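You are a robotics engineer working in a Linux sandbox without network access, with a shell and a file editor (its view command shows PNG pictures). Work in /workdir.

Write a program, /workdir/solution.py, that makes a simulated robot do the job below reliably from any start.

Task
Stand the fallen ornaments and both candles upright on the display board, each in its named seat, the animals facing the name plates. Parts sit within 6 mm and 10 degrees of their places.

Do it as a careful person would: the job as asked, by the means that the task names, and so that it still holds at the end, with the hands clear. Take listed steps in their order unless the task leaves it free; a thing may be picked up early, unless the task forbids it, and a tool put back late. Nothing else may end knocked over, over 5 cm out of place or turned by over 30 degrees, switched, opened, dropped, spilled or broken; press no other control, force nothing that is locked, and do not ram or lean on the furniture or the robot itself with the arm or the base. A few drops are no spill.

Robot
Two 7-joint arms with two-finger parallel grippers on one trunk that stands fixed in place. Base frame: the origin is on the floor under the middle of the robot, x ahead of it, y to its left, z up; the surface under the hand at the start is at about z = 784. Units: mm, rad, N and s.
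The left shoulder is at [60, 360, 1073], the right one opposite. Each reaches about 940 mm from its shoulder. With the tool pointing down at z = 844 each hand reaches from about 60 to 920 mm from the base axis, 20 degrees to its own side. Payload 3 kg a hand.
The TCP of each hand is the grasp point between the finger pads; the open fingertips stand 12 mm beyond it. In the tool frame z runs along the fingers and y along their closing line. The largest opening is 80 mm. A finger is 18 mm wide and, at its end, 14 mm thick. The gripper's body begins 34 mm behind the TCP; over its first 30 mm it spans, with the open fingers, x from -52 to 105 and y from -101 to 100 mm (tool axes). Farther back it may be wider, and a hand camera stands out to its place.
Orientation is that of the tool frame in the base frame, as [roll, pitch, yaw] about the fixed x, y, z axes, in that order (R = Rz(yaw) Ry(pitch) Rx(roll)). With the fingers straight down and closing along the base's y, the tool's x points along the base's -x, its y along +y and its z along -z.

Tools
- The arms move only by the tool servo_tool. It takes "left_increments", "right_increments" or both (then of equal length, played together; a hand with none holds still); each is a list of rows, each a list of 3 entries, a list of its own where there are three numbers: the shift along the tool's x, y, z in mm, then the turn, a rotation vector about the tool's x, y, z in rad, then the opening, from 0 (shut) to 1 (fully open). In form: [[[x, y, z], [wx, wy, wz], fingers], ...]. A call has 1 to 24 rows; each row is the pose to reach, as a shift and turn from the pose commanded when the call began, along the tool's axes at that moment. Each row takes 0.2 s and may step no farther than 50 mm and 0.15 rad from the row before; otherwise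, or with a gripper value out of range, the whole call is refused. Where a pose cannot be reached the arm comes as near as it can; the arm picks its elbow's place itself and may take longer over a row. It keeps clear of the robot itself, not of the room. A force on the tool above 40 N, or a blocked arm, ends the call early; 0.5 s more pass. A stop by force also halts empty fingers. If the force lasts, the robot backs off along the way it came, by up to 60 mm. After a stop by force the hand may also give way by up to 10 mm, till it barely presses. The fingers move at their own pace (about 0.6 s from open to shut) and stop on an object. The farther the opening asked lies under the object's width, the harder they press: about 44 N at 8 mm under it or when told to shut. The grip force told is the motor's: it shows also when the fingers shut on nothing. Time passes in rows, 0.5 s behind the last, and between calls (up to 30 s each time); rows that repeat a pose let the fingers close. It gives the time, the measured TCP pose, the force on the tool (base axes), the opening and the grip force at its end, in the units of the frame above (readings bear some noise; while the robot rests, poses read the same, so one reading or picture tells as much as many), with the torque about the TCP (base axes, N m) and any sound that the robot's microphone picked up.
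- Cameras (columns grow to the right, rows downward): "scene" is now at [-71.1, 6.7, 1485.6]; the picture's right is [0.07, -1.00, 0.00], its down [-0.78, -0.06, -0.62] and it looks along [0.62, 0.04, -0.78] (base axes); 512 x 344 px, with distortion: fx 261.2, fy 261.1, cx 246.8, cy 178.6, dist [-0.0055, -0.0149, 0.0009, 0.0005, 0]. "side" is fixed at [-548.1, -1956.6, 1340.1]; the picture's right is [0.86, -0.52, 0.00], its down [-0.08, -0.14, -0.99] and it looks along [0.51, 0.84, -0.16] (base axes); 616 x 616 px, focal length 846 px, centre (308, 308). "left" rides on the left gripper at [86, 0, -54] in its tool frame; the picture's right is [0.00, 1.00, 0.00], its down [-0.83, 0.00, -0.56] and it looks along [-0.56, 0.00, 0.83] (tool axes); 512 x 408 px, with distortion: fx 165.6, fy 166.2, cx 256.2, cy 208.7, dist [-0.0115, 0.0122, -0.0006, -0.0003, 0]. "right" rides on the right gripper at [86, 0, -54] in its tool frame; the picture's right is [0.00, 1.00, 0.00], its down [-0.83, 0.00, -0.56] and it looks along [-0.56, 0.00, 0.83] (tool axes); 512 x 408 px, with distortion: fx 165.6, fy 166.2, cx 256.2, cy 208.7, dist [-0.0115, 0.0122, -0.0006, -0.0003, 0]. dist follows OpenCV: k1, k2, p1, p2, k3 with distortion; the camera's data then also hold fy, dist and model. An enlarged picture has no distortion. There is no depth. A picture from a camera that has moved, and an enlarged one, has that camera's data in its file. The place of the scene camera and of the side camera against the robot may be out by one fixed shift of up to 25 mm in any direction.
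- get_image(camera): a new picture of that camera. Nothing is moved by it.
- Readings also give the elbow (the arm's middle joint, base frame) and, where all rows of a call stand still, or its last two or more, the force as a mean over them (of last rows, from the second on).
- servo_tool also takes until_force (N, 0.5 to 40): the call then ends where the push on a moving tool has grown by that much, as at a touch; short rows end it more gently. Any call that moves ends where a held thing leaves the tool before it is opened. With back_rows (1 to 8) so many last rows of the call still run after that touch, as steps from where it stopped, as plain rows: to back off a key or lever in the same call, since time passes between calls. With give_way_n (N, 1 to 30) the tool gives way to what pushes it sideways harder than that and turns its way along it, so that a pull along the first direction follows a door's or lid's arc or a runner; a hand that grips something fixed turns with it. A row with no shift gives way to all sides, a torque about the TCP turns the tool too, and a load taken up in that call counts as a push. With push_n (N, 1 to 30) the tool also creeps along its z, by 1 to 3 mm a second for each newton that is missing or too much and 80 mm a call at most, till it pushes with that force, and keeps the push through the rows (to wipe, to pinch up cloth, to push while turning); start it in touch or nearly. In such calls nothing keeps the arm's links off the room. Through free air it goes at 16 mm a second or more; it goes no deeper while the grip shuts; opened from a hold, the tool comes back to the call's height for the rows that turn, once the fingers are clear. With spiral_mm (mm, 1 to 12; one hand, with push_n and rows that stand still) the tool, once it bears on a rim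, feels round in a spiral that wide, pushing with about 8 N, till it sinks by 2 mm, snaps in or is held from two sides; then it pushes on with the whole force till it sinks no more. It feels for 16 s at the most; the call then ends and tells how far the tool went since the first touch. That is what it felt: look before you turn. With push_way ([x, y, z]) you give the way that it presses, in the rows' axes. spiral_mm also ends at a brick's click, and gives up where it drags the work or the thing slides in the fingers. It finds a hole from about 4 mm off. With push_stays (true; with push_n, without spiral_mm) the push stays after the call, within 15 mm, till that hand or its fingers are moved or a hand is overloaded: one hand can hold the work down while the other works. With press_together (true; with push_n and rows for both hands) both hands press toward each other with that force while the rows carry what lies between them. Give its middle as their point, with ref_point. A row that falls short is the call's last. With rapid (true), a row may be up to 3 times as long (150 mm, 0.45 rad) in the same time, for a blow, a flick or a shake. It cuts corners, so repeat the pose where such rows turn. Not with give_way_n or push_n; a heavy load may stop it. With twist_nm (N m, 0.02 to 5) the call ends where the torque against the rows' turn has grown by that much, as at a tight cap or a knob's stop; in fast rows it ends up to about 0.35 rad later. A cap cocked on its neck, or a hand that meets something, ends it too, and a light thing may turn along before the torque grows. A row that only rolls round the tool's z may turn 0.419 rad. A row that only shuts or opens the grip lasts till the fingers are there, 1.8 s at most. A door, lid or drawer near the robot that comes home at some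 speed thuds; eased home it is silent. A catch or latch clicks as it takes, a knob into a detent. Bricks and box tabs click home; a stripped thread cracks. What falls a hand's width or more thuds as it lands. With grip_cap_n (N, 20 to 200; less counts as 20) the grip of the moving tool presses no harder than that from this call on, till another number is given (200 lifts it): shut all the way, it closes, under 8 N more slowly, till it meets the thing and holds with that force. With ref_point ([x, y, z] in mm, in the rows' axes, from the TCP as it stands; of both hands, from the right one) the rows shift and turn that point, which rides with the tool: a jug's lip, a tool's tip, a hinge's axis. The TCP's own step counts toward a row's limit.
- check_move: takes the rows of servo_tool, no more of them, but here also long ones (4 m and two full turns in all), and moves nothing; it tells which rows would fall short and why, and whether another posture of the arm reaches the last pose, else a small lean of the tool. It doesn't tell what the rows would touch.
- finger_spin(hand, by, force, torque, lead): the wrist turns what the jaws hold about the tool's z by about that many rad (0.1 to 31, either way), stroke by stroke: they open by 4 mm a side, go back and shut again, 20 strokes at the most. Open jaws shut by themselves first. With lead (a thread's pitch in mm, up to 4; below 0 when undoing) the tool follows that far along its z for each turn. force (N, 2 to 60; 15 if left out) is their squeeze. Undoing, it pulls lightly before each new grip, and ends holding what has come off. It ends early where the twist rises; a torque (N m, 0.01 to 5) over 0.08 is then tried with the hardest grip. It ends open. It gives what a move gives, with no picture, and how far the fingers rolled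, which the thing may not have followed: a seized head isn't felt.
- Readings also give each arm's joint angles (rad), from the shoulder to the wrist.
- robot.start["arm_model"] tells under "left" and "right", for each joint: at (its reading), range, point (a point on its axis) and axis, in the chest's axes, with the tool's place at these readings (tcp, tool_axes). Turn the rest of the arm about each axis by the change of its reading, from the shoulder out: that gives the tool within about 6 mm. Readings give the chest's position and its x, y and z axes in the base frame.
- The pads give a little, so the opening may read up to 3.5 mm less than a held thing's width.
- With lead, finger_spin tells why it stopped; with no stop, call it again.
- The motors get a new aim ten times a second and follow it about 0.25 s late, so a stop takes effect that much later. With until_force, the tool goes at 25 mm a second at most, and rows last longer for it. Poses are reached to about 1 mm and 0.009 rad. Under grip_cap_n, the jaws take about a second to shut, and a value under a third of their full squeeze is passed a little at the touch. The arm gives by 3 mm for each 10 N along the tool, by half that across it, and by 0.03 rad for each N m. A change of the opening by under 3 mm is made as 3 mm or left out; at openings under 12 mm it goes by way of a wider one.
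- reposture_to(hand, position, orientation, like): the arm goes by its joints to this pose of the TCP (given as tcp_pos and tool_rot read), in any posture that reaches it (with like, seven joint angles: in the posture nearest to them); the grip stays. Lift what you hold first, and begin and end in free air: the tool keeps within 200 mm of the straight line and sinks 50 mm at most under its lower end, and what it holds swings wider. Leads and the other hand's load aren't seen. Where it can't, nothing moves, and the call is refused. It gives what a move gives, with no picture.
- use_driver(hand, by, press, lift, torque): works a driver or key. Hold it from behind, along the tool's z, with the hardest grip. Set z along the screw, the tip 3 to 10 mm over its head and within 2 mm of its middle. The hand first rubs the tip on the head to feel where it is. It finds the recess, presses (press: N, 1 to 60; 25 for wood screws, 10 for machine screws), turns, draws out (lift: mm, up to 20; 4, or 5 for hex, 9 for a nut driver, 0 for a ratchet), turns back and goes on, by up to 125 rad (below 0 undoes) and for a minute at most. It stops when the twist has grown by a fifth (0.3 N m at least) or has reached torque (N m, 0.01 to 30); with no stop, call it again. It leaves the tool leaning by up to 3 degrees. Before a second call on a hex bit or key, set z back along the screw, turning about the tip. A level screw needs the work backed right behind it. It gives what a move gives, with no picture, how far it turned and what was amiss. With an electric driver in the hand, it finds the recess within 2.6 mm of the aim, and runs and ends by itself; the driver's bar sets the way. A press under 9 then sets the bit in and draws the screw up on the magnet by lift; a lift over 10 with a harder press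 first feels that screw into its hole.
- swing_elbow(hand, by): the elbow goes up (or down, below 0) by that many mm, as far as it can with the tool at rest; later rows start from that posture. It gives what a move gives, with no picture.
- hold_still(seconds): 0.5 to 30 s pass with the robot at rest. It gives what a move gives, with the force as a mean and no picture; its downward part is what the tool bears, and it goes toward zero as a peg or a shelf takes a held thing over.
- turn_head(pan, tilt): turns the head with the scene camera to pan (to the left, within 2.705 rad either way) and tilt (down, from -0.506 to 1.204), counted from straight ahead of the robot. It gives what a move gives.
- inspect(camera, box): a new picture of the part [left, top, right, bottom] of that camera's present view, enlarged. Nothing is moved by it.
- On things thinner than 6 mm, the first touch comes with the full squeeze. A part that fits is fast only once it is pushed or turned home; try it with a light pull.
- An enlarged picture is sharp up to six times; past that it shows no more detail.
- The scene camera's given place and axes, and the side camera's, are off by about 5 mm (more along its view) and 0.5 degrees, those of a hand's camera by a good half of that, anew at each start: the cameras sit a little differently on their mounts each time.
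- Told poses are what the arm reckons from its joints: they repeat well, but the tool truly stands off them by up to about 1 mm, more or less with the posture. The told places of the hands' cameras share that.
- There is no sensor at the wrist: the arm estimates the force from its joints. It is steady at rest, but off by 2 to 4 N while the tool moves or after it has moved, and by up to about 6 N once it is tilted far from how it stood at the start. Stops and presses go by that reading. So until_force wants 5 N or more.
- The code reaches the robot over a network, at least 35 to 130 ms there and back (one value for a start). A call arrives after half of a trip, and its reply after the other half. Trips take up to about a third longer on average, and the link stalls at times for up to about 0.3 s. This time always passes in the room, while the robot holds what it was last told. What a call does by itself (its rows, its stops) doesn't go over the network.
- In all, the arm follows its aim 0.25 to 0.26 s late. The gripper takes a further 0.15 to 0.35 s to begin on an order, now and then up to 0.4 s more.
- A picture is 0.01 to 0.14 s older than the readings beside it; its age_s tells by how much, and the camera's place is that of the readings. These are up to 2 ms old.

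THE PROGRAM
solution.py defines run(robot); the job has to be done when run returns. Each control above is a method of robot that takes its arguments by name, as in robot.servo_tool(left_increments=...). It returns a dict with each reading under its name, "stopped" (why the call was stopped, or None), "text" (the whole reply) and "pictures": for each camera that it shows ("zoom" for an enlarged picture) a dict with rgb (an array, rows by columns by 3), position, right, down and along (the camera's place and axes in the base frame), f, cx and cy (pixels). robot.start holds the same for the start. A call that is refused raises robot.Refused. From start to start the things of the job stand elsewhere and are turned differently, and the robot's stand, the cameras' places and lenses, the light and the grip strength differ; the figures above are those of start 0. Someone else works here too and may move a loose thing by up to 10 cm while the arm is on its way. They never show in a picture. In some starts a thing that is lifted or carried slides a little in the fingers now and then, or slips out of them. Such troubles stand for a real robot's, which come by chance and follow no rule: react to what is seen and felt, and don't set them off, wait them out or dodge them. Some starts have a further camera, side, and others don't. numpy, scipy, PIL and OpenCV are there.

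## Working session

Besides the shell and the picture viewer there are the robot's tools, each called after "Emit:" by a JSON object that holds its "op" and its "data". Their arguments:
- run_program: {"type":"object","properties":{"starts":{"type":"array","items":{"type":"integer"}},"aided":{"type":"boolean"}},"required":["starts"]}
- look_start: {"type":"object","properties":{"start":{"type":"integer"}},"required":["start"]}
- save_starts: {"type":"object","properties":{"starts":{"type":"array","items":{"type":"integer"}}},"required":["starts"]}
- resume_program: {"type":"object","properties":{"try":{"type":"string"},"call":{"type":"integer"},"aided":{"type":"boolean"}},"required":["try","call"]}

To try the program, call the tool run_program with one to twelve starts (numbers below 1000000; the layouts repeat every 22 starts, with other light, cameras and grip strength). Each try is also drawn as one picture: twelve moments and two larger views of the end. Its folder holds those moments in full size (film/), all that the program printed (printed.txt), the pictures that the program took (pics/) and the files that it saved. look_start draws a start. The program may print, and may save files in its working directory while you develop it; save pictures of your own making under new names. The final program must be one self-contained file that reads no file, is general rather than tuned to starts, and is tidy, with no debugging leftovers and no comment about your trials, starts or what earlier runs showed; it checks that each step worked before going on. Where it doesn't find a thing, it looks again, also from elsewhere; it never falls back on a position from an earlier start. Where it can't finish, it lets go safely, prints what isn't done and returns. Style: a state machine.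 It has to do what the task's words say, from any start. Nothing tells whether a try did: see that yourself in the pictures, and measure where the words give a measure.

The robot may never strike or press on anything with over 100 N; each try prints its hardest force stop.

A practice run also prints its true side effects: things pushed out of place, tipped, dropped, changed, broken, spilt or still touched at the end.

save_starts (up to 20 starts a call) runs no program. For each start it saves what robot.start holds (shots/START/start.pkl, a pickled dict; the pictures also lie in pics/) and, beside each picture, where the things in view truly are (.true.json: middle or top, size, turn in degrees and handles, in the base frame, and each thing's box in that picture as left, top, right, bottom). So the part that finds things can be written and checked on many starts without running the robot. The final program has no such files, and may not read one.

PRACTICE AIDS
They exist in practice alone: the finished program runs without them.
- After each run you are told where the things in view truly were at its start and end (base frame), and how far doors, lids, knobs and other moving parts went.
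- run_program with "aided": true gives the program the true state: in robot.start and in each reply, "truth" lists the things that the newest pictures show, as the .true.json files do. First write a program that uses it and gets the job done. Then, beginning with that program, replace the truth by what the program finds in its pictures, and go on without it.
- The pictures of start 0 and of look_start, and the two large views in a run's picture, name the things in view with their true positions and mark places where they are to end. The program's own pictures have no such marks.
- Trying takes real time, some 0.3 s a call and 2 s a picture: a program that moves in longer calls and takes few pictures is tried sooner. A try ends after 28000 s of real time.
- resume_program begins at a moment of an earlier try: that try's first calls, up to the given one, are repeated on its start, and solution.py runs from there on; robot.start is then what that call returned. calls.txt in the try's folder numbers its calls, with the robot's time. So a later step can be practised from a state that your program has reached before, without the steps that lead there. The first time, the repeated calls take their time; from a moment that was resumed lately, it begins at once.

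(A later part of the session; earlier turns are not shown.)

View /workdir/viz/m.png

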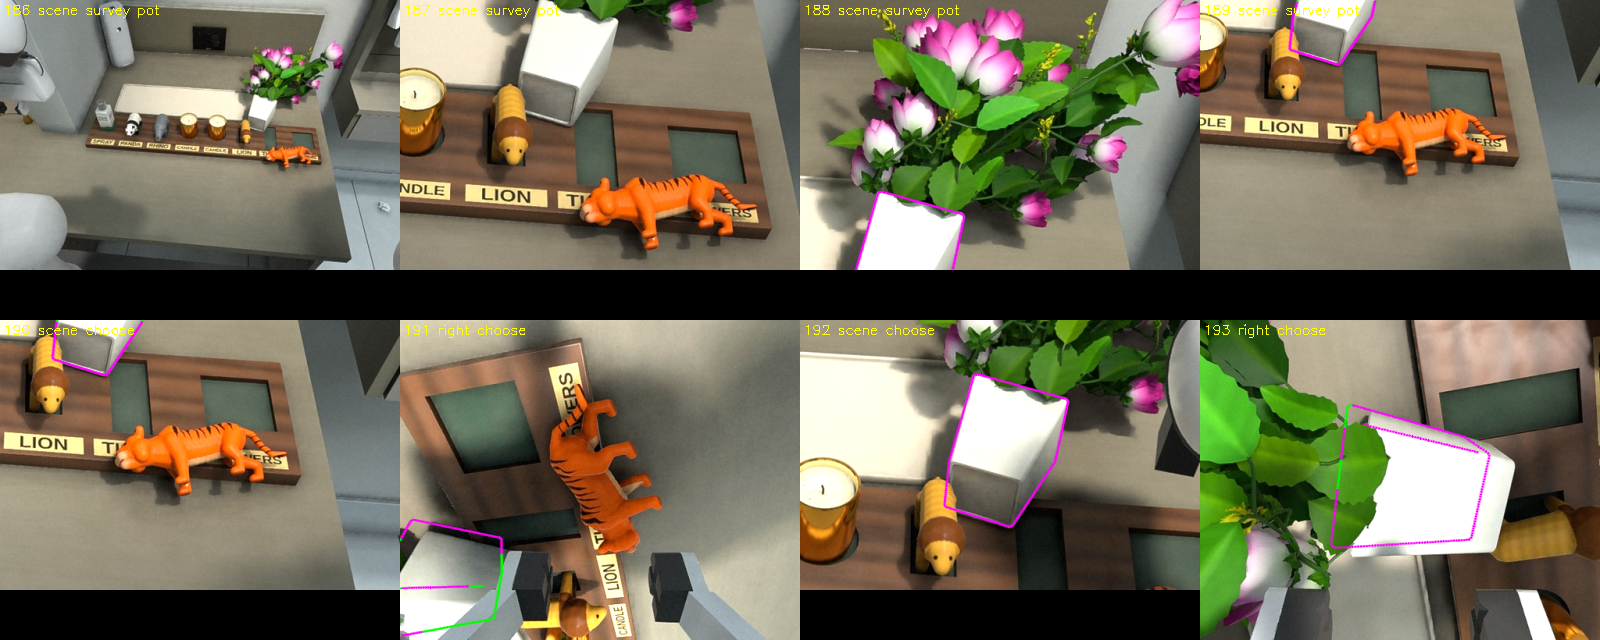

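```bash
cd /workdir && PYTHONPATH=tools python3 - <<'EOF'
from sub import *
sub('src/66_search.py','    if max(score for score, _ in found) < (SURE if shape.leafy else GOOD):\n','    if max(score for score, _ in found) < GOOD and not shape.leafy:\n')
EOF
cat > /tmp/e6.py <<'EOF'
def one(run,i=None):
    d=load_rec(run)
    if i is None: i=[k for k,(cam,tag) in enumerate(d['tags']) if tag.startswith('survey')][0]
    c=cell_at(d,i); t=c.things[-1]; t.pose=None
    ref=next(known(d,k,'pot') for k in range(i+1,len(d['views'])) if d['tags'][k][1].startswith('choose'))
    out=[]
    v=d['view'](i); v.camera.cell=c; pl=sightings(c,t,v)[0]
    for k in (i,next(k-1 for k in range(i+1,len(d['views'])) if known(d,k,'pot') is not None)):
        w=d['view'](k); w.camera.cell=c; t0=time.process_time(); s,f=identify(c,t,w,pl)
        out.append(f"{k} {s:.2f} d{np.array(difference(f,ref,t.shape.centre)).round()} {time.process_time()-t0:.1f}s")
    print(run,out); sys.stdout.flush()
for n in (0,1,2,3,4,5,6,8,13,16,20,21): one(f'031_start{n}')
one('031_start21',186)
EOF
tools/run.sh /tmp/e6.py
```

```text
031_start0 ['15 0.88 d[2. 3.] 1.0s', '16 0.80 d[0. 0.] 1.1s']
031_start1 ['15 0.88 d[3. 4.] 1.1s', '16 0.75 d[0. 0.] 1.2s']
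031_start2 ['15 0.88 d[3. 3.] 0.9s', '16 0.77 d[0. 0.] 1.3s']
031_start3 ['15 0.89 d[3. 1.] 1.2s', '16 0.85 d[0. 0.] 1.6s']
031_start4 ['15 0.89 d[5. 9.] 1.2s', '16 0.86 d[1. 1.] 1.4s']
031_start5 ['15 0.88 d[3. 4.] 1.1s', '16 0.75 d[0. 0.] 1.5s']
031_start6 ['15 0.89 d[1. 1.] 1.2s', '16 0.85 d[0. 0.] 1.6s']
031_start8 ['15 0.86 d[3. 3.] 1.2s', '16 0.77 d[0. 0.] 1.6s']
031_start13 ['15 0.88 d[2. 1.] 1.0s', '16 0.82 d[0. 0.] 1.3s']
031_start16 ['15 0.89 d[1. 2.] 1.0s', '16 0.83 d[0. 0.] 1.4s']
031_start20 ['15 0.89 d[2. 1.] 1.1s', '16 0.82 d[0. 0.] 1.4s']
031_start21 ['15 0.87 d[1. 4.] 0.8s', '16 0.75 d[0. 0.] 1.1s']
031_start21 ['186 0.91 d[1. 1.] 1.3s', '188 0.77 d[0. 0.] 1.5s']
```

```bash
cd /workdir && PYTHONPATH=tools python3 - <<'EOF'
from sub import *
sub('src/66_search.py','[(*place, thing.shape.radius + 45)]','[(*place, 230 if thing.shape.leafy else thing.shape.radius + 45)]')
EOF
tools/build.sh dev/record.py dev/trace.py /tmp/plan.py dev/drop.py; rm -rf /tmp/src_bak_032; cp -r src /tmp/src_bak_032
```

```text
2620 /workdir/solution.py
```

Emit:
{"op": "run_program", "data": {"starts": [22,23,24,25,26,27,28,29,30,31,32,33], "aided": true}}

```text
start 22: the program ran to its end; ended at 1393 s after 819 calls; force stops 0; side effects: flower pot is still touched; picture: runs/032_start22/film.png
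truly, at the start (base frame, mm): room spray bottle middle [678.0, 117.0, 806.0], turned -84.0 degrees; toy panda middle [678.0, 1.0, 807.0], turned -1.0 degrees; toy rhino middle [680.0, -116.0, 809.0], turned -170.0 degrees; gold candle middle [834.0, 128.0, 809.0], turned -79.0 degrees; gold candle middle [795.0, -38.0, 815.0], turned -87.0 degrees; toy lion middle [674.0, 228.0, 803.0], turned 7.0 degrees; toy tiger middle [858.0, -136.0, 801.0], turned 158.0 degrees; artificial flower pot middle [763.0, -325.0, 877.0], turned -104.0 degrees; display board middle [518.0, -35.0, 792.0], turned -90.0 degrees; lighter trigger middle [472.0, 793.0, 794.0], slid to -0.0 (shut 0.0, open 7.0); gas lighter middle [475.0, 762.0, 794.0], turned -90.0 degrees; candle snuffer middle [537.0, 608.0, 802.0], turned -88.0 degrees; flat tray middle [677.0, 56.0, 788.0], turned -89.0 degrees; sponge middle [615.0, 760.0, 800.0]
truly, at the end (base frame, mm): room spray bottle middle [529.0, 255.0, 849.0], turned 180.0 degrees; toy panda middle [513.0, 172.0, 823.0], turned -180.0 degrees; toy rhino middle [517.0, 88.0, 823.0], turned -180.0 degrees; gold candle middle [530.0, 6.0, 826.0], turned -88.0 degrees; gold candle middle [530.0, -77.0, 826.0], turned 61.0 degrees; toy lion middle [523.0, -127.0, 816.0], turned -176.0 degrees; toy tiger middle [521.0, -234.0, 825.0], turned -180.0 degrees; artificial flower pot middle [202.0, -166.0, 845.0], turned -132.0 degrees; candle snuffer middle [537.0, 608.0, 802.0], turned -88.0 degrees
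truly, parts that move: lighter trigger slides from 0 (shut) to 7 (open) mm: -0 at the start, -0 to -0 on the way, -0 at the end; air freshener lid turns from 0 (shut) to 92 (open) degrees: -0 at the start, -0 to -0 on the way, -0 at the end; socket switch turns from -6 (shut) to 6 (open) degrees: -6 at the start, -6 to -6 on the way, -6 at the end; small spray bottle trigger turns from 0 (shut) to 20 (open) degrees: -0 at the start, -0 to -0 on the way, -0 at the end; air freshener lid catch slides from 0 (shut) to 4 (open) mm: -0 at the start, -0 to -0 on the way, -0 at the end; spray button slides from 0 (shut) to 2 (open) mm: -0 at the start, -0 to -0 on the way, -0 at the end
the panda stands in its seat
the rhino stands in its seat
the lion stands in its seat
the spray stands in its seat
the candle stands in its seat
lift: the tiger slipped out of the right hand
the tiger stands in its seat
the candle stands in its seat
lift: the pot slipped out of the left hand
pass_on: no clear way for the left hand
recover: stopped in row 9 (right hand): the held thing left the tool; the commanded pose is now the measured one
place: the pot met something on its way down
place: the pot met something on its way down
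place: the pot met something on its way down
place: the pot met something on its way down
place: the pot met something on its way down
place: the pot met something on its way down
abandon: there was no way on for the pot
choose: the pot is not where it was
the tiger stands in its seat
choose: the pot is not where it was
Not done: lion, pot

start 23: the program ran to its end; ended at 1407 s after 807 calls; force stops 8, the hardest at 55 N; side effects: flower pot is still touched; picture: runs/032_start23/film.png
truly, at the start (base frame, mm): room spray bottle middle [673.0, 214.0, 806.0], turned -86.0 degrees; toy panda middle [670.0, 99.0, 807.0], turned -3.0 degrees; toy rhino middle [668.0, -19.0, 809.0], turned -172.0 degrees; gold candle middle [840.0, 207.0, 809.0], turned -89.0 degrees; gold candle middle [813.0, 97.0, 815.0], turned -61.0 degrees; toy lion middle [673.0, 326.0, 803.0], turned 5.0 degrees; toy tiger middle [852.0, -15.0, 801.0], turned 171.0 degrees; artificial flower pot middle [763.0, -225.0, 877.0], turned -104.0 degrees; lighter trigger middle [472.0, 893.0, 794.0], slid to -0.0 (shut 0.0, open 7.0); display board middle [518.0, 65.0, 792.0], turned -90.0 degrees; candle snuffer middle [537.0, 708.0, 802.0], turned -88.0 degrees; gas lighter middle [475.0, 862.0, 794.0], turned -90.0 degrees
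truly, at the end (base frame, mm): room spray bottle middle [530.0, 354.0, 849.0], turned 0.0 degrees; toy panda middle [516.0, 271.0, 823.0], turned 180.0 degrees; toy rhino middle [516.0, 188.0, 823.0], turned -180.0 degrees; gold candle middle [528.0, 22.0, 826.0], turned 65.0 degrees; gold candle middle [530.0, 106.0, 826.0], turned 155.0 degrees; toy lion middle [521.0, -57.0, 826.0], turned -180.0 degrees; toy tiger middle [521.0, -136.0, 825.0], turned -180.0 degrees; artificial flower pot middle [115.0, -59.0, 882.0], turned 8.0 degrees
truly, parts that move: lighter trigger slides from 0 (shut) to 7 (open) mm: -0 at the start, -0 to -0 on the way, -0 at the end; small spray bottle trigger turns from 0 (shut) to 20 (open) degrees: -0 at the start, -0 to -0 on the way, -0 at the end; air freshener lid turns from 0 (shut) to 92 (open) degrees: -0 at the start, -0 to -0 on the way, -0 at the end; air freshener lid catch slides from 0 (shut) to 4 (open) mm: -0 at the start, -0 to -0 on the way, -0 at the end; socket switch turns from -6 (shut) to 6 (open) degrees: -6 at the start, -6 to -6 on the way, -6 at the end; air freshener switch slides from 0 (shut) to 14 (open) mm: 0 at the start, 0 to 0 on the way, 0 at the end
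pass_on: the panda slipped out of the right hand
the panda stands in its seat
the lion stands in its seat
the spray stands in its seat
the candle stands in its seat
the candle stands in its seat
the rhino stands in its seat
the tiger stands in its seat
pass_on: the pot slipped out of the left hand
pass_on: stopped (left hand): the force on the tool passed its limit at 50 N (the readings are from after the stop); the commanded pose is now the measured one
pass_on: stopped (left hand): the force on the tool passed its limit at 48 N (the readings are from after the stop); the commanded pose is now the measured one
pass_on: stopped (left hand): the force on the tool passed its limit at 44 N (the readings are from after the stop); the commanded pose is now the measured one
pass_on: stopped (left hand): the force on the tool passed its limit at 52 N (the readings are from after the stop); the commanded pose is now the measured one
place: the left hand did not arrive
place: the pot met something on its way down
place: the pot met something on its way down
place: the pot met something on its way down
abandon: there was no way on for the pot
pass_on: stopped (left hand): the force on the tool passed its limit at 55 N (the readings are from after the stop); the commanded pose is now the measured one
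pass_on: stopped (left hand): the force on the tool passed its limit at 44 N (the readings are from after the stop); the commanded pose is now the measured one
pass_on: the right hand did not arrive
pass_on: stopped (left hand): the force on the tool passed its limit at 48 N (the readings are from after the stop); the commanded pose is now the measured one
recover: stopped (left hand): the force on the tool passed its limit at 47 N (the readings are from after the stop); the commanded pose is now the measured one
Not done: pot

start 24: the program ran to its end; ended at 1377 s after 853 calls; force stops 0; side effects: flower pot on the floor; picture: runs/032_start24/film.png
truly, at the start (base frame, mm): room spray bottle middle [681.0, 213.0, 806.0], turned -84.0 degrees; toy panda middle [680.0, 98.0, 807.0], turned -1.0 degrees; toy rhino middle [681.0, -20.0, 809.0], turned -171.0 degrees; gold candle middle [822.0, 230.0, 809.0], turned -84.0 degrees; gold candle middle [816.0, 81.0, 815.0], turned -113.0 degrees; toy lion middle [678.0, 325.0, 803.0], turned 6.0 degrees; toy tiger middle [851.0, -22.0, 801.0], turned 164.0 degrees; artificial flower pot middle [763.0, -225.0, 877.0], turned -104.0 degrees; lighter trigger middle [472.0, 893.0, 794.0], slid to -0.0 (shut 0.0, open 7.0); candle snuffer middle [537.0, 708.0, 802.0], turned -88.0 degrees; gas lighter middle [475.0, 862.0, 794.0], turned -90.0 degrees; display board middle [518.0, 65.0, 792.0], turned -90.0 degrees
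truly, at the end (base frame, mm): room spray bottle middle [529.0, 354.0, 849.0], turned 0.0 degrees; toy panda middle [515.0, 273.0, 823.0], turned -180.0 degrees; toy rhino middle [517.0, 190.0, 823.0], turned 180.0 degrees; gold candle middle [529.0, 25.0, 826.0], turned -113.0 degrees; gold candle middle [528.0, 108.0, 826.0], turned -113.0 degrees; toy lion middle [523.0, -57.0, 826.0], turned 180.0 degrees; toy tiger middle [522.0, -136.0, 825.0], turned -180.0 degrees; artificial flower pot middle [743.0, -747.0, 93.0], turned 130.0 degrees
truly, parts that move: lighter trigger slides from 0 (shut) to 7 (open) mm: -0 at the start, -0 to -0 on the way, -0 at the end; small spray bottle trigger turns from 0 (shut) to 20 (open) degrees: -0 at the start, -0 to -0 on the way, -0 at the end; air freshener lid turns from 0 (shut) to 92 (open) degrees: -0 at the start, -0 to -0 on the way, -0 at the end; air freshener switch slides from 0 (shut) to 14 (open) mm: 0 at the start, 0 to 0 on the way, 0 at the end; socket switch turns from -6 (shut) to 6 (open) degrees: -6 at the start, -6 to -6 on the way, -6 at the end
the panda stands in its seat
the lion stands in its seat
the spray stands in its seat
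the candle stands in its seat
the candle stands in its seat
the rhino stands in its seat
the tiger stands in its seat
place: the pot met something on its way down
place: the pot met something on its way down
place: the pot met something on its way down
place: the pot met something on its way down
place: the right hand did not arrive
place: the pot slipped out of the right hand
the tiger stands in its seat
choose: the pot is not where it was
choose: the pot is not where it was
choose: the pot is not where it was
pick: the pot is not where it was
choose: the pot is not where it was
choose: the pot is not where it was
Not done: pot

start 25: the program ran to its end; ended at 1425 s after 832 calls; force stops 0; side effects: none; picture: runs/032_start25/film.png
truly, at the start (base frame, mm): room spray bottle middle [679.0, 190.0, 806.0], turned -85.0 degrees; toy panda middle [677.0, 75.0, 807.0], turned -2.0 degrees; toy rhino middle [677.0, -43.0, 809.0], turned -171.0 degrees; gold candle middle [833.0, 207.0, 809.0], turned -86.0 degrees; gold candle middle [809.0, 63.0, 815.0], turned -107.0 degrees; toy lion middle [677.0, 302.0, 803.0], turned 6.0 degrees; toy tiger middle [852.0, -47.0, 801.0], turned 165.0 degrees; artificial flower pot middle [763.0, -225.0, 877.0], turned -104.0 degrees; display board middle [518.0, 65.0, 792.0], turned -90.0 degrees; lighter trigger middle [472.0, 893.0, 794.0], slid to -0.0 (shut 0.0, open 7.0); candle snuffer middle [537.0, 708.0, 802.0], turned -88.0 degrees; gas lighter middle [475.0, 862.0, 794.0], turned -90.0 degrees
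truly, at the end (base frame, mm): room spray bottle middle [529.0, 353.0, 849.0], turned 0.0 degrees; toy panda middle [516.0, 271.0, 823.0], turned 180.0 degrees; toy rhino middle [518.0, 188.0, 823.0], turned -180.0 degrees; gold candle middle [529.0, 23.0, 826.0], turned 66.0 degrees; gold candle middle [529.0, 106.0, 826.0], turned -128.0 degrees; toy lion middle [523.0, -58.0, 826.0], turned -180.0 degrees; toy tiger middle [521.0, -134.0, 825.0], turned 180.0 degrees; artificial flower pot middle [487.0, -184.0, 958.0], turned -180.0 degrees
truly, parts that move: lighter trigger slides from 0 (shut) to 7 (open) mm: -0 at the start, -0 to -0 on the way, -0 at the end; air freshener lid turns from 0 (shut) to 92 (open) degrees: -0 at the start, -0 to -0 on the way, -0 at the end; socket switch turns from -6 (shut) to 6 (open) degrees: -6 at the start, -6 to -6 on the way, -6 at the end; air freshener switch slides from 0 (shut) to 14 (open) mm: 0 at the start, 0 to 0 on the way, 0 at the end; small spray bottle trigger turns from 0 (shut) to 20 (open) degrees: -0 at the start, -0 to -0 on the way, -0 at the end; air freshener lid catch slides from 0 (shut) to 4 (open) mm: -0 at the start, -0 to -0 on the way, -0 at the end; spray button slides from 0 (shut) to 2 (open) mm: -0 at the start, -0 to -0 on the way, -0 at the end
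place: the panda slipped out of the left hand
the panda stands in its seat
lift: stopped in row 5 (right hand): the held thing left the tool; the commanded pose is now the measured one
pass_on: the rhino slipped out of the right hand
the rhino stands in its seat
the lion stands in its seat
the spray stands in its seat
the candle stands in its seat
the candle stands in its seat
the tiger stands in its seat
place: the pot met something on its way down
the pot stands in its seat
All things stand in their seats.

start 26: the program ran to its end; ended at 1669 s after 1028 calls; force stops 0; side effects: none; picture: runs/032_start26/film.png
truly, at the start (base frame, mm): room spray bottle middle [675.0, 187.0, 806.0], turned -84.0 degrees; toy panda middle [675.0, 72.0, 807.0], turned -1.0 degrees; toy rhino middle [677.0, -45.0, 809.0], turned -170.0 degrees; gold candle middle [823.0, 206.0, 809.0], turned -109.0 degrees; gold candle middle [830.0, 117.0, 815.0], turned -69.0 degrees; toy lion middle [671.0, 299.0, 803.0], turned 7.0 degrees; toy tiger middle [862.0, -24.0, 801.0], turned 156.0 degrees; artificial flower pot middle [763.0, -225.0, 877.0], turned -104.0 degrees; lighter trigger middle [472.0, 893.0, 794.0], slid to -0.0 (shut 0.0, open 7.0); candle snuffer middle [537.0, 709.0, 802.0], turned -88.0 degrees; gas lighter middle [475.0, 863.0, 794.0], turned -90.0 degrees; display board middle [518.0, 65.0, 792.0], turned -90.0 degrees; flat tray middle [674.0, 127.0, 788.0], turned -89.0 degrees; socket switch middle [941.0, 53.0, 854.0], turned to -6.0 degrees (shut -6.0, open 6.0); top desk drawer middle [389.0, 816.0, 647.0], slid to 0.0 (shut 0.0, open 360.0)
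truly, at the end (base frame, mm): room spray bottle middle [530.0, 354.0, 849.0], turned 0.0 degrees; toy panda middle [514.0, 272.0, 823.0], turned 180.0 degrees; toy rhino middle [517.0, 189.0, 823.0], turned 180.0 degrees; gold candle middle [530.0, 24.0, 826.0], turned -43.0 degrees; gold candle middle [528.0, 106.0, 826.0], turned -80.0 degrees; toy lion middle [522.0, -57.0, 826.0], turned 180.0 degrees; toy tiger middle [521.0, -134.0, 825.0], turned -180.0 degrees; artificial flower pot middle [227.0, -105.0, 847.0], turned -175.0 degrees
truly, parts that move: lighter trigger slides from 0 (shut) to 7 (open) mm: -0 at the start, -0 to -0 on the way, -0 at the end; socket switch turns from -6 (shut) to 6 (open) degrees: -6 at the start, -6 to -6 on the way, -6 at the end; top desk drawer slides from 0 (shut) to 360 (open) mm: 0 at the start, 0 to 0 on the way, 0 at the end; air freshener lid turns from 0 (shut) to 92 (open) degrees: -0 at the start, -0 to -0 on the way, -0 at the end; air freshener lid catch slides from 0 (shut) to 4 (open) mm: -0 at the start, -0 to -0 on the way, -0 at the end; spray button slides from 0 (shut) to 2 (open) mm: -0 at the start, -0 to -0 on the way, -0 at the end
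the panda stands in its seat
the lion stands in its seat
the spray stands in its seat
lift: the candle slipped out of the left hand
the candle stands in its seat
the candle stands in its seat
the rhino stands in its seat
pass_on: the tiger slipped out of the left hand
place: the tiger slipped out of the right hand
the tiger stands in its seat
pass_on: the right hand met something on its way to the pot
pass_on: the right hand met something on its way to the pot
pass_on: the right hand met 57 mm in place of the pot's 71 mm
place: stopped (right hand): the held thing left the tool; the commanded pose is now the measured one
place: the pot slipped out of the right hand
the tiger stands in its seat
choose: the pot is not where it was
choose: the right hand fell short
choose: the right hand fell short
choose: the right hand fell short
choose: the right hand fell short
choose: the right hand fell short
choose: the right hand fell short
Not done: pot

start 27: the program ran to its end; ended at 1831 s after 1127 calls; force stops 3, the hardest at 40 N; side effects: none; picture: runs/032_start27/film.png
truly, at the start (base frame, mm): room spray bottle middle [677.0, 185.0, 806.0], turned -84.0 degrees; toy panda middle [677.0, 70.0, 807.0], turned -1.0 degrees; toy rhino middle [678.0, -48.0, 809.0], turned -171.0 degrees; gold candle middle [841.0, 238.0, 809.0], turned -116.0 degrees; gold candle middle [798.0, 65.0, 815.0], turned -94.0 degrees; toy lion middle [674.0, 297.0, 803.0], turned 6.0 degrees; toy tiger middle [869.0, -29.0, 801.0], turned 165.0 degrees; artificial flower pot middle [763.0, -225.0, 877.0], turned -104.0 degrees; lighter trigger middle [472.0, 893.0, 794.0], slid to -0.0 (shut 0.0, open 7.0); candle snuffer middle [537.0, 708.0, 802.0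], turned -88.0 degrees; gas lighter middle [475.0, 862.0, 794.0], turned -90.0 degrees; display board middle [518.0, 65.0, 792.0], turned -90.0 degrees
truly, at the end (base frame, mm): room spray bottle middle [530.0, 353.0, 849.0], turned 0.0 degrees; toy panda middle [514.0, 271.0, 823.0], turned 180.0 degrees; toy rhino middle [517.0, 188.0, 823.0], turned -180.0 degrees; gold candle middle [527.0, 25.0, 826.0], turned 0.0 degrees; gold candle middle [527.0, 105.0, 826.0], turned 108.0 degrees; toy lion middle [506.0, -20.0, 816.0], turned 160.0 degrees; toy tiger middle [521.0, -135.0, 825.0], turned -180.0 degrees; artificial flower pot middle [358.0, 366.0, 947.0], turned 150.0 degrees; display board middle [518.0, 65.0, 792.0], turned -90.0 degrees; flat tray middle [676.0, 124.0, 788.0], turned -89.0 degrees
truly, parts that move: lighter trigger slides from 0 (shut) to 7 (open) mm: -0 at the start, -0 to -0 on the way, -0 at the end; air freshener lid turns from 0 (shut) to 92 (open) degrees: -0 at the start, -0 to -0 on the way, -0 at the end; socket switch turns from -6 (shut) to 6 (open) degrees: -6 at the start, -6 to -6 on the way, -6 at the end; small spray bottle trigger turns from 0 (shut) to 20 (open) degrees: -0 at the start, -0 to -0 on the way, -0 at the end; spray button slides from 0 (shut) to 2 (open) mm: -0 at the start, -0 to -0 on the way, -0 at the end
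n is not where it was
choose: the lion is not where it was
choose: the lion is not where it was
choose: the lion is not where it was
choose: the lion is not where it was
choose: the lion is not where it was
choose: stopped (left hand): the force on the tool passed its limit at 40 N (the readings are from after the stop); the commanded pose is now the measured one
choose: stopped (left hand): the force on the tool passed its limit at 40 N (the readings are from after the stop); the commanded pose is now the measured one
choose: the pot is not where it was
the tiger stands in its seat
survey: the left hand's goal is not clear
survey: the left hand's goal is not clear
survey: the left hand's goal is not clear
survey: the left hand's goal is not clear
survey: the left hand's goal is not clear
survey: the left hand's goal is not clear
survey: the left hand's goal is not clear
survey: the left hand's goal is not clear
survey: the left hand's goal is not clear
survey: the left hand's goal is not clear
survey: the left hand's goal is not clear
survey: the left hand's goal is not clear
survey: the left hand's goal is not clear
survey: the left hand's goal is not clear
survey: the left hand's goal is not clear
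survey: the left hand's goal is not clear
survey: the left hand's goal is not clear
survey: the left hand's goal is not clear
survey: the left hand's goal is not clear
survey: the left hand's goal is not clear
survey: the left hand's goal is not clear
survey: the left hand's goal is not clear
survey: the left hand's goal is not clear
survey: the left hand's goal is not clear
survey: the left hand's goal is not clear
survey: the left hand's goal is not clear
survey: the left hand's goal is not clear
survey: the left hand's goal is not clear
survey: the left hand's goal is not clear
survey: the left hand's goal is not clear
survey: the left hand's goal is not clear
survey: the left hand's goal is not clear
survey: the left hand's goal is not clear
survey: the left hand's goal is not clear
survey: the left hand's goal is not clear
survey: the left hand's goal is not clear
survey: the left hand's goal is not clear
survey: the left hand's goal is not clear
survey: the left hand's goal is not clear
survey: the left hand's goal is not clear
survey: the left hand's goal is not clear
survey: the left hand's goal is not clear
survey: the left hand's goal is not clear
finish: the left hand's goal is not clear
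finish: the left hand's goal is not clear
Not done: lion, pot

start 28: the program ran to its end; ended at 1110 s after 680 calls; force stops 0; side effects: none; picture: runs/032_start28/film.png
truly, at the start (base frame, mm): room spray bottle middle [674.0, 191.0, 806.0], turned -85.0 degrees; toy panda middle [672.0, 75.0, 807.0], turned -2.0 degrees; toy rhino middle [671.0, -42.0, 809.0], turned -172.0 degrees; gold candle middle [824.0, 162.0, 809.0], turned -88.0 degrees; gold candle middle [812.0, 79.0, 815.0], turned -53.0 degrees; toy lion middle [672.0, 302.0, 803.0], turned 6.0 degrees; toy tiger middle [855.0, -24.0, 801.0], turned 174.0 degrees; artificial flower pot middle [763.0, -225.0, 877.0], turned -104.0 degrees; lighter trigger middle [472.0, 893.0, 794.0], slid to -0.0 (shut 0.0, open 7.0); display board middle [518.0, 65.0, 792.0], turned -90.0 degrees; candle snuffer middle [537.0, 708.0, 802.0], turned -88.0 degrees; gas lighter middle [475.0, 862.0, 794.0], turned -90.0 degrees
truly, at the end (base frame, mm): room spray bottle middle [530.0, 354.0, 849.0], turned 0.0 degrees; toy panda middle [514.0, 272.0, 823.0], turned -180.0 degrees; toy rhino middle [516.0, 189.0, 823.0], turned -180.0 degrees; gold candle middle [528.0, 23.0, 826.0], turned -6.0 degrees; gold candle middle [528.0, 107.0, 826.0], turned -53.0 degrees; toy lion middle [522.0, -58.0, 826.0], turned 179.0 degrees; toy tiger middle [521.0, -136.0, 825.0], turned -180.0 degrees; artificial flower pot middle [490.0, -182.0, 958.0], turned 179.0 degrees
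truly, parts that move: lighter trigger slides from 0 (shut) to 7 (open) mm: -0 at the start, -0 to -0 on the way, -0 at the end; air freshener lid turns from 0 (shut) to 92 (open) degrees: -0 at the start, -0 to -0 on the way, -0 at the end; socket switch turns from -6 (shut) to 6 (open) degrees: -6 at the start, -6 to -6 on the way, -6 at the end; small spray bottle trigger turns from 0 (shut) to 20 (open) degrees: -0 at the start, -0 to -0 on the way, -0 at the end; air freshener lid catch slides from 0 (shut) to 4 (open) mm: -0 at the start, -0 to -0 on the way, -0 at the end; spray button slides from 0 (shut) to 2 (open) mm: -0 at the start, -0 to -0 on the way, -0 at the end
the panda stands in its seat
the lion stands in its seat
the spray stands in its seat
place: the candle slipped out of the left hand
pick: the candle is not where it was
the candle stands in its seat
the rhino stands in its seat
the tiger stands in its seat
pass_on: the pot slipped out of the left hand
the pot stands in its seat
All things stand in their seats.

start 29: the program ran to its end; ended at 1150 s after 690 calls; force stops 0; side effects: none; picture: runs/032_start29/film.png
truly, at the start (base frame, mm): room spray bottle middle [678.0, 211.0, 806.0], turned -84.0 degrees; toy panda middle [678.0, 95.0, 807.0], turned -1.0 degrees; toy rhino middle [680.0, -22.0, 809.0], turned -170.0 degrees; gold candle middle [812.0, 201.0, 809.0], turned -95.0 degrees; gold candle middle [821.0, 89.0, 815.0], turned -62.0 degrees; toy lion middle [674.0, 322.0, 803.0], turned 7.0 degrees; toy tiger middle [855.0, -26.0, 801.0], turned 148.0 degrees; artificial flower pot middle [763.0, -225.0, 877.0], turned -104.0 degrees; display board middle [518.0, 65.0, 792.0], turned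 -90.0 degrees; flat tray middle [677.0, 150.0, 788.0], turned -89.0 degrees; lighter trigger middle [472.0, 893.0, 794.0], slid to -0.0 (shut 0.0, open 7.0); candle snuffer middle [537.0, 708.0, 802.0], turned -88.0 degrees; gas lighter middle [475.0, 862.0, 794.0], turned -90.0 degrees
truly, at the end (base frame, mm): room spray bottle middle [530.0, 354.0, 849.0], turned 0.0 degrees; toy panda middle [515.0, 272.0, 823.0], turned -180.0 degrees; toy rhino middle [516.0, 189.0, 823.0], turned 180.0 degrees; gold candle middle [529.0, 23.0, 826.0], turned -174.0 degrees; gold candle middle [529.0, 106.0, 826.0], turned -72.0 degrees; toy lion middle [522.0, -58.0, 826.0], turned 180.0 degrees; toy tiger middle [521.0, -132.0, 825.0], turned 180.0 degrees; artificial flower pot middle [489.0, -182.0, 958.0], turned 179.0 degrees
truly, parts that move: lighter trigger slides from 0 (shut) to 7 (open) mm: -0 at the start, -0 to -0 on the way, -0 at the end; air freshener lid turns from 0 (shut) to 92 (open) degrees: -0 at the start, -0 to -0 on the way, -0 at the end; socket switch turns from -6 (shut) to 6 (open) degrees: -6 at the start, -6 to -6 on the way, -6 at the end; small spray bottle trigger turns from 0 (shut) to 20 (open) degrees: -0 at the start, -0 to -0 on the way, -0 at the end
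the panda stands in its seat
the rhino stands in its seat
the lion stands in its seat
place: the spray slipped out of the left hand
the spray stands in its seat
the candle stands in its seat
the candle stands in its seat
place: the tiger slipped out of the right hand
the tiger stands in its seat
the pot stands in its seat
All things stand in their seats.

start 30: the program ran to its end; ended at 1059 s after 649 calls; force stops 0; side effects: none; picture: runs/032_start30/film.png
truly, at the start (base frame, mm): room spray bottle middle [673.0, 205.0, 806.0], turned -86.0 degrees; toy panda middle [670.0, 90.0, 807.0], turned -3.0 degrees; toy rhino middle [668.0, -28.0, 809.0], turned -172.0 degrees; gold candle middle [800.0, 203.0, 809.0], turned -98.0 degrees; gold candle middle [798.0, 73.0, 815.0], turned -65.0 degrees; toy lion middle [672.0, 317.0, 803.0], turned 5.0 degrees; toy tiger middle [870.0, -36.0, 801.0], turned 157.0 degrees; artificial flower pot middle [763.0, -225.0, 877.0], turned -104.0 degrees; display board middle [518.0, 65.0, 792.0], turned -90.0 degrees; lighter trigger middle [472.0, 893.0, 794.0], slid to -0.0 (shut 0.0, open 7.0); candle snuffer middle [537.0, 708.0, 802.0], turned -88.0 degrees; gas lighter middle [475.0, 862.0, 794.0], turned -90.0 degrees; flat tray middle [670.0, 144.0, 788.0], turned -91.0 degrees
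truly, at the end (base frame, mm): room spray bottle middle [530.0, 354.0, 849.0], turned 0.0 degrees; toy panda middle [514.0, 271.0, 823.0], turned -180.0 degrees; toy rhino middle [517.0, 189.0, 823.0], turned 179.0 degrees; gold candle middle [529.0, 23.0, 826.0], turned -84.0 degrees; gold candle middle [530.0, 106.0, 826.0], turned -64.0 degrees; toy lion middle [521.0, -58.0, 826.0], turned 180.0 degrees; toy tiger middle [521.0, -136.0, 825.0], turned -180.0 degrees; artificial flower pot middle [490.0, -182.0, 958.0], turned 180.0 degrees
truly, parts that move: lighter trigger slides from 0 (shut) to 7 (open) mm: -0 at the start, -0 to -0 on the way, -0 at the end; air freshener lid turns from 0 (shut) to 92 (open) degrees: -0 at the start, -0 to -0 on the way, -0 at the end; socket switch turns from -6 (shut) to 6 (open) degrees: -6 at the start, -6 to -6 on the way, -6 at the end; small spray bottle trigger turns from 0 (shut) to 20 (open) degrees: -0 at the start, -0 to -0 on the way, -0 at the end
the panda stands in its seat
place: the rhino slipped out of the left hand
the lion stands in its seat
the spray stands in its seat
place: the candle slipped out of the left hand
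the candle stands in its seat
the candle stands in its seat
the tiger stands in its seat
the pot stands in its seat
All things stand in their seats.

start 31: the program ran to its end; ended at 1197 s after 701 calls; force stops 1, the hardest at 40 N; side effects: none; picture: runs/032_start31/film.png
truly, at the start (base frame, mm): room spray bottle middle [674.0, 191.0, 806.0], turned -85.0 degrees; toy panda middle [672.0, 75.0, 807.0], turned -2.0 degrees; toy rhino middle [671.0, -42.0, 809.0], turned -172.0 degrees; gold candle middle [816.0, 171.0, 809.0], turned -53.0 degrees; gold candle middle [815.0, 79.0, 815.0], turned -92.0 degrees; toy lion middle [672.0, 302.0, 803.0], turned 6.0 degrees; toy tiger middle [851.0, -45.0, 801.0], turned 159.0 degrees; artificial flower pot middle [763.0, -225.0, 877.0], turned -104.0 degrees; display board middle [518.0, 65.0, 792.0], turned -90.0 degrees; lighter trigger middle [472.0, 893.0, 794.0], slid to -0.0 (shut 0.0, open 7.0); flat tray middle [672.0, 130.0, 788.0], turned -90.0 degrees; candle snuffer middle [537.0, 708.0, 802.0], turned -88.0 degrees; gas lighter middle [475.0, 862.0, 794.0], turned -90.0 degrees; socket switch middle [941.0, 53.0, 854.0], turned to -6.0 degrees (shut -6.0, open 6.0)
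truly, at the end (base frame, mm): room spray bottle middle [529.0, 353.0, 849.0], turned 0.0 degrees; toy panda middle [515.0, 271.0, 823.0], turned 180.0 degrees; toy rhino middle [516.0, 189.0, 823.0], turned 180.0 degrees; gold candle middle [529.0, 22.0, 826.0], turned 170.0 degrees; gold candle middle [528.0, 106.0, 826.0], turned -92.0 degrees; toy lion middle [522.0, -59.0, 826.0], turned 180.0 degrees; toy tiger middle [520.0, -133.0, 825.0], turned -180.0 degrees; artificial flower pot middle [490.0, -179.0, 958.0], turned 180.0 degrees
truly, parts that move: lighter trigger slides from 0 (shut) to 7 (open) mm: -0 at the start, -0 to -0 on the way, -0 at the end; socket switch turns from -6 (shut) to 6 (open) degrees: -6 at the start, -6 to -6 on the way, -6 at the end; air freshener lid turns from 0 (shut) to 92 (open) degrees: -0 at the start, -0 to -0 on the way, -0 at the end; small spray bottle trigger turns from 0 (shut) to 20 (open) degrees: -0 at the start, -0 to -0 on the way, -0 at the end; spray button slides from 0 (shut) to 2 (open) mm: -0 at the start, -0 to -0 on the way, -0 at the end
pass_on: the panda slipped out of the right hand
the panda stands in its seat
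the rhino stands in its seat
the lion stands in its seat
the spray stands in its seat
pass_on: the candle slipped out of the left hand
verify: the candle does not stand in its seat
the candle stands in its seat
the tiger stands in its seat
place: the pot met something on its way down
place: the pot met something on its way down
place: the pot met something on its way down
the pot stands in its seat
All things stand in their seats.

start 32: the program ran to its end; ended at 1323 s after 744 calls; force stops 0; side effects: none; picture: runs/032_start32/film.png
truly, at the start (base frame, mm): room spray bottle middle [674.0, 212.0, 806.0], turned -86.0 degrees; toy panda middle [670.0, 97.0, 807.0], turned -3.0 degrees; toy rhino middle [668.0, -20.0, 809.0], turned -172.0 degrees; gold candle middle [834.0, 201.0, 809.0], turned -110.0 degrees; gold candle middle [820.0, 112.0, 815.0], turned -51.0 degrees; toy lion middle [673.0, 324.0, 803.0], turned 5.0 degrees; toy tiger middle [863.0, -28.0, 801.0], turned 175.0 degrees; artificial flower pot middle [763.0, -225.0, 877.0], turned -104.0 degrees; lighter trigger middle [472.0, 893.0, 794.0], slid to -0.0 (shut 0.0, open 7.0); candle snuffer middle [537.0, 708.0, 802.0], turned -88.0 degrees; gas lighter middle [475.0, 862.0, 794.0], turned -90.0 degrees; top desk drawer middle [389.0, 816.0, 647.0], slid to 0.0 (shut 0.0, open 360.0)
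truly, at the end (base frame, mm): room spray bottle middle [530.0, 354.0, 849.0], turned 0.0 degrees; toy panda middle [516.0, 271.0, 823.0], turned 180.0 degrees; toy rhino middle [517.0, 190.0, 823.0], turned 179.0 degrees; gold candle middle [530.0, 23.0, 826.0], turned -85.0 degrees; gold candle middle [529.0, 106.0, 826.0], turned -62.0 degrees; toy lion middle [522.0, -59.0, 826.0], turned 180.0 degrees; toy tiger middle [521.0, -134.0, 825.0], turned -180.0 degrees; artificial flower pot middle [490.0, -182.0, 958.0], turned 180.0 degrees
truly, parts that move: lighter trigger slides from 0 (shut) to 7 (open) mm: -0 at the start, -0 to -0 on the way, -0 at the end; top desk drawer slides from 0 (shut) to 360 (open) mm: 0 at the start, 0 to 0 on the way, 0 at the end; air freshener lid turns from 0 (shut) to 92 (open) degrees: -0 at the start, -0 to -0 on the way, -0 at the end; socket switch turns from -6 (shut) to 6 (open) degrees: -6 at the start, -6 to -6 on the way, -6 at the end; small spray bottle trigger turns from 0 (shut) to 20 (open) degrees: -0 at the start, -0 to -0 on the way, -0 at the end
the panda stands in its seat
pass_on: the lion slipped out of the left hand
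pass_on: the lion slipped out of the left hand
verify: the lion does not stand in its seat
the spray stands in its seat
the candle stands in its seat
pass_on: the candle slipped out of the left hand
the candle stands in its seat
the rhino stands in its seat
pass_on: the tiger slipped out of the right hand
lift: the tiger slipped out of the left hand
the tiger stands in its seat
the pot stands in its seat
All things stand in their seats.

start 33: the program ran to its end; ended at 1119 s after 678 calls; force stops 0; side effects: none; picture: runs/032_start33/film.png
truly, at the start (base frame, mm): room spray bottle middle [674.0, 191.0, 806.0], turned -85.0 degrees; toy panda middle [672.0, 75.0, 807.0], turned -2.0 degrees; toy rhino middle [671.0, -42.0, 809.0], turned -172.0 degrees; gold candle middle [802.0, 240.0, 809.0], turned -54.0 degrees; gold candle middle [813.0, 67.0, 815.0], turned -100.0 degrees; toy lion middle [672.0, 302.0, 803.0], turned 6.0 degrees; toy tiger middle [860.0, -46.0, 801.0], turned 169.0 degrees; artificial flower pot middle [763.0, -225.0, 877.0], turned -104.0 degrees; lighter trigger middle [472.0, 893.0, 794.0], slid to -0.0 (shut 0.0, open 7.0); candle snuffer middle [537.0, 708.0, 802.0], turned -88.0 degrees; display board middle [518.0, 65.0, 792.0], turned -90.0 degrees; gas lighter middle [475.0, 862.0, 794.0], turned -90.0 degrees; top desk drawer middle [389.0, 816.0, 647.0], slid to 0.0 (shut 0.0, open 360.0)
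truly, at the end (base frame, mm): room spray bottle middle [529.0, 354.0, 849.0], turned 0.0 degrees; toy panda middle [514.0, 272.0, 823.0], turned -180.0 degrees; toy rhino middle [517.0, 188.0, 823.0], turned -180.0 degrees; gold candle middle [528.0, 22.0, 826.0], turned -85.0 degrees; gold candle middle [529.0, 106.0, 826.0], turned -111.0 degrees; toy lion middle [522.0, -58.0, 826.0], turned 180.0 degrees; toy tiger middle [521.0, -136.0, 825.0], turned -180.0 degrees; artificial flower pot middle [489.0, -182.0, 958.0], turned 179.0 degrees
truly, parts that move: lighter trigger slides from 0 (shut) to 7 (open) mm: -0 at the start, -0 to -0 on the way, -0 at the end; top desk drawer slides from 0 (shut) to 360 (open) mm: 0 at the start, 0 to 0 on the way, 0 at the end; small spray bottle trigger turns from 0 (shut) to 20 (open) degrees: -0 at the start, -0 to -0 on the way, -0 at the end; air freshener lid catch slides from 0 (shut) to 4 (open) mm: -0 at the start, -0 to -0 on the way, -0 at the end; air freshener lid turns from 0 (shut) to 92 (open) degrees: -0 at the start, -0 to -0 on the way, -0 at the end; spray button slides from 0 (shut) to 2 (open) mm: -0 at the start, -0 to -0 on the way, -0 at the end; socket switch turns from -6 (shut) to 6 (open) degrees: -6 at the start, -6 to -6 on the way, -6 at the end
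the panda stands in its seat
the rhino stands in its seat
the lion stands in its seat
place: the spray slipped out of the left hand
the spray stands in its seat
the candle stands in its seat
the candle stands in its seat
the tiger stands in its seat
pass_on: the right hand met 60 mm in place of the pot's 71 mm
pass_on: the right hand met something on its way to the pot
pass_on: the right hand met something on its way to the pot
pass_on: the right hand met something on its way to the pot
place: the pot met something on its way down
place: the pot met something on its way down
abandon: there was no way on for the pot
the pot stands in its seat
All things stand in their seats.
```

```bash
cd /workdir; for k in 22 23 24 25 26 27 28 31 33; do echo == $k; grep -n "DROP\|TROUBLE\|SOUND\|BOARD" runs/032_start$k/log.txt | grep -v "goal is not clear" | tr -s ' ' | cut -c1-120 | awk '{k=$0; sub(/^[0-9]+:/,"",k); if (k!=p) print; p=k}' | head -24; done
```

```text
== 22
189: TROUBLE the tiger slipped out of the right hand
277: TROUBLE the pot slipped out of the left hand
292: DROP pot pass_on [385. 20. 950. -0. 20. -90.]
306: TROUBLE no clear way for the left hand
315: TROUBLE stopped in row 9 (right hand): the held thing left the tool; the commanded pose is now the measured one
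325: TROUBLE the pot met something on its way down
372: TROUBLE there was no way on for the pot
377: TROUBLE the pot is not where it was
== 23
19: TROUBLE the panda slipped out of the right hand
311: DROP pot mid pass_on [ 372. 47. 896. -25. 55. -123.]
312: TROUBLE the pot slipped out of the left hand
329: TROUBLE stopped (left hand): the force on the tool passed its limit at 50 N (the readings are from after the stop);
337: TROUBLE stopped (left hand): the force on the tool passed its limit at 48 N (the readings are from after the stop);
345: TROUBLE stopped (left hand): the force on the tool passed its limit at 44 N (the readings are from after the stop);
353: TROUBLE stopped (left hand): the force on the tool passed its limit at 52 N (the readings are from after the stop);
366: TROUBLE the left hand did not arrive
381: TROUBLE the pot met something on its way down
404: TROUBLE there was no way on for the pot
423: TROUBLE stopped (left hand): the force on the tool passed its limit at 55 N (the readings are from after the stop);
431: TROUBLE stopped (left hand): the force on the tool passed its limit at 44 N (the readings are from after the stop);
438: TROUBLE the right hand did not arrive
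446: TROUBLE stopped (left hand): the force on the tool passed its limit at 48 N (the readings are from after the stop);
450: TROUBLE stopped (left hand): the force on the tool passed its limit at 47 N (the readings are from after the stop);
== 24
304: DROP pot mid place [ 524. -224. 853. -1. 0. -88.]
307: TROUBLE the pot met something on its way down
338: TROUBLE the right hand did not arrive
346: TROUBLE the pot slipped out of the right hand
349: SOUND 698 ['heard: thud']
350: SOUND 699 ['heard: thud']
383: TROUBLE the pot is not where it was
== 25
36: TROUBLE the panda slipped out of the left hand
80: TROUBLE stopped in row 5 (right hand): the held thing left the tool; the commanded pose is now the measured one
87: SOUND 194 ['heard: thud']
89: TROUBLE the rhino slipped out of the right hand
382: DROP pot place [ 528. -230. 839. -0. -0. -90.]
386: TROUBLE the pot met something on its way down
== 26
151: TROUBLE the candle slipped out of the left hand
271: TROUBLE the tiger slipped out of the left hand
292: DROP tiger place [ 529. -135. 840. 0. 0. -180.]
293: TROUBLE the tiger slipped out of the right hand
338: DROP pot pass_on [385. 22. 905. -0. 20. -90.]
353: TROUBLE the right hand met something on its way to the pot
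374: TROUBLE the right hand met 57 mm in place of the pot's 71 mm
390: TROUBLE stopped (right hand): the held thing left the tool; the commanded pose is now the measured one
398: TROUBLE the pot slipped out of the right hand
433: TROUBLE the pot is not where it was
439: TROUBLE the right hand fell short
== 27
52: DROP lion place [398. -6. 844. -88. 0. 120.]
53: TROUBLE the lion slipped out of the left hand
102: TROUBLE the spray slipped out of the left hand
321: DROP pot mid place [ 533. -246. 860. 7. -0. -89.]
322: TROUBLE the pot slipped out of the right hand
328: TROUBLE the lion is not where it was
348: TROUBLE stopped (right hand): the force on the tool passed its limit at 40 N (the readings are from after the stop)
354: TROUBLE the lion is not where it was
398: TROUBLE stopped (left hand): the force on the tool passed its limit at 40 N (the readings are from after the stop);
416: TROUBLE the pot is not where it was
== 28
129: DROP candle place [ 528. 106. 840. -0. -0. -150.]
130: TROUBLE the candle slipped out of the left hand
145: TROUBLE the candle is not where it was
281: DROP pot mid pass_on [ 366. -5. 923. -57. 37. -146.]
282: TROUBLE the pot slipped out of the left hand
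== 31
28: DROP panda pass_on [397. -18. 897. -52. 8. 40.]
29: TROUBLE the panda slipped out of the right hand
187: DROP candle pass_on [410. -7. 883. -25. 30. 120.]
188: TROUBLE the candle slipped out of the left hand
214: TROUBLE the candle does not stand in its seat
298: DROP pot place [ 529. -232. 839. -0. -0. -90.]
302: TROUBLE the pot met something on its way down
== 33
118: DROP spray mid place [357. 95. 861. -17. 26. 3.]
119: TROUBLE the spray slipped out of the left hand
243: DROP pot pass_on [385. 22. 904. 0. 20. -90.]
246: TROUBLE the right hand met 60 mm in place of the pot's 71 mm
258: TROUBLE the right hand met something on its way to the pot
295: TROUBLE the pot met something on its way down
317: TROUBLE there was no way on for the pot
```

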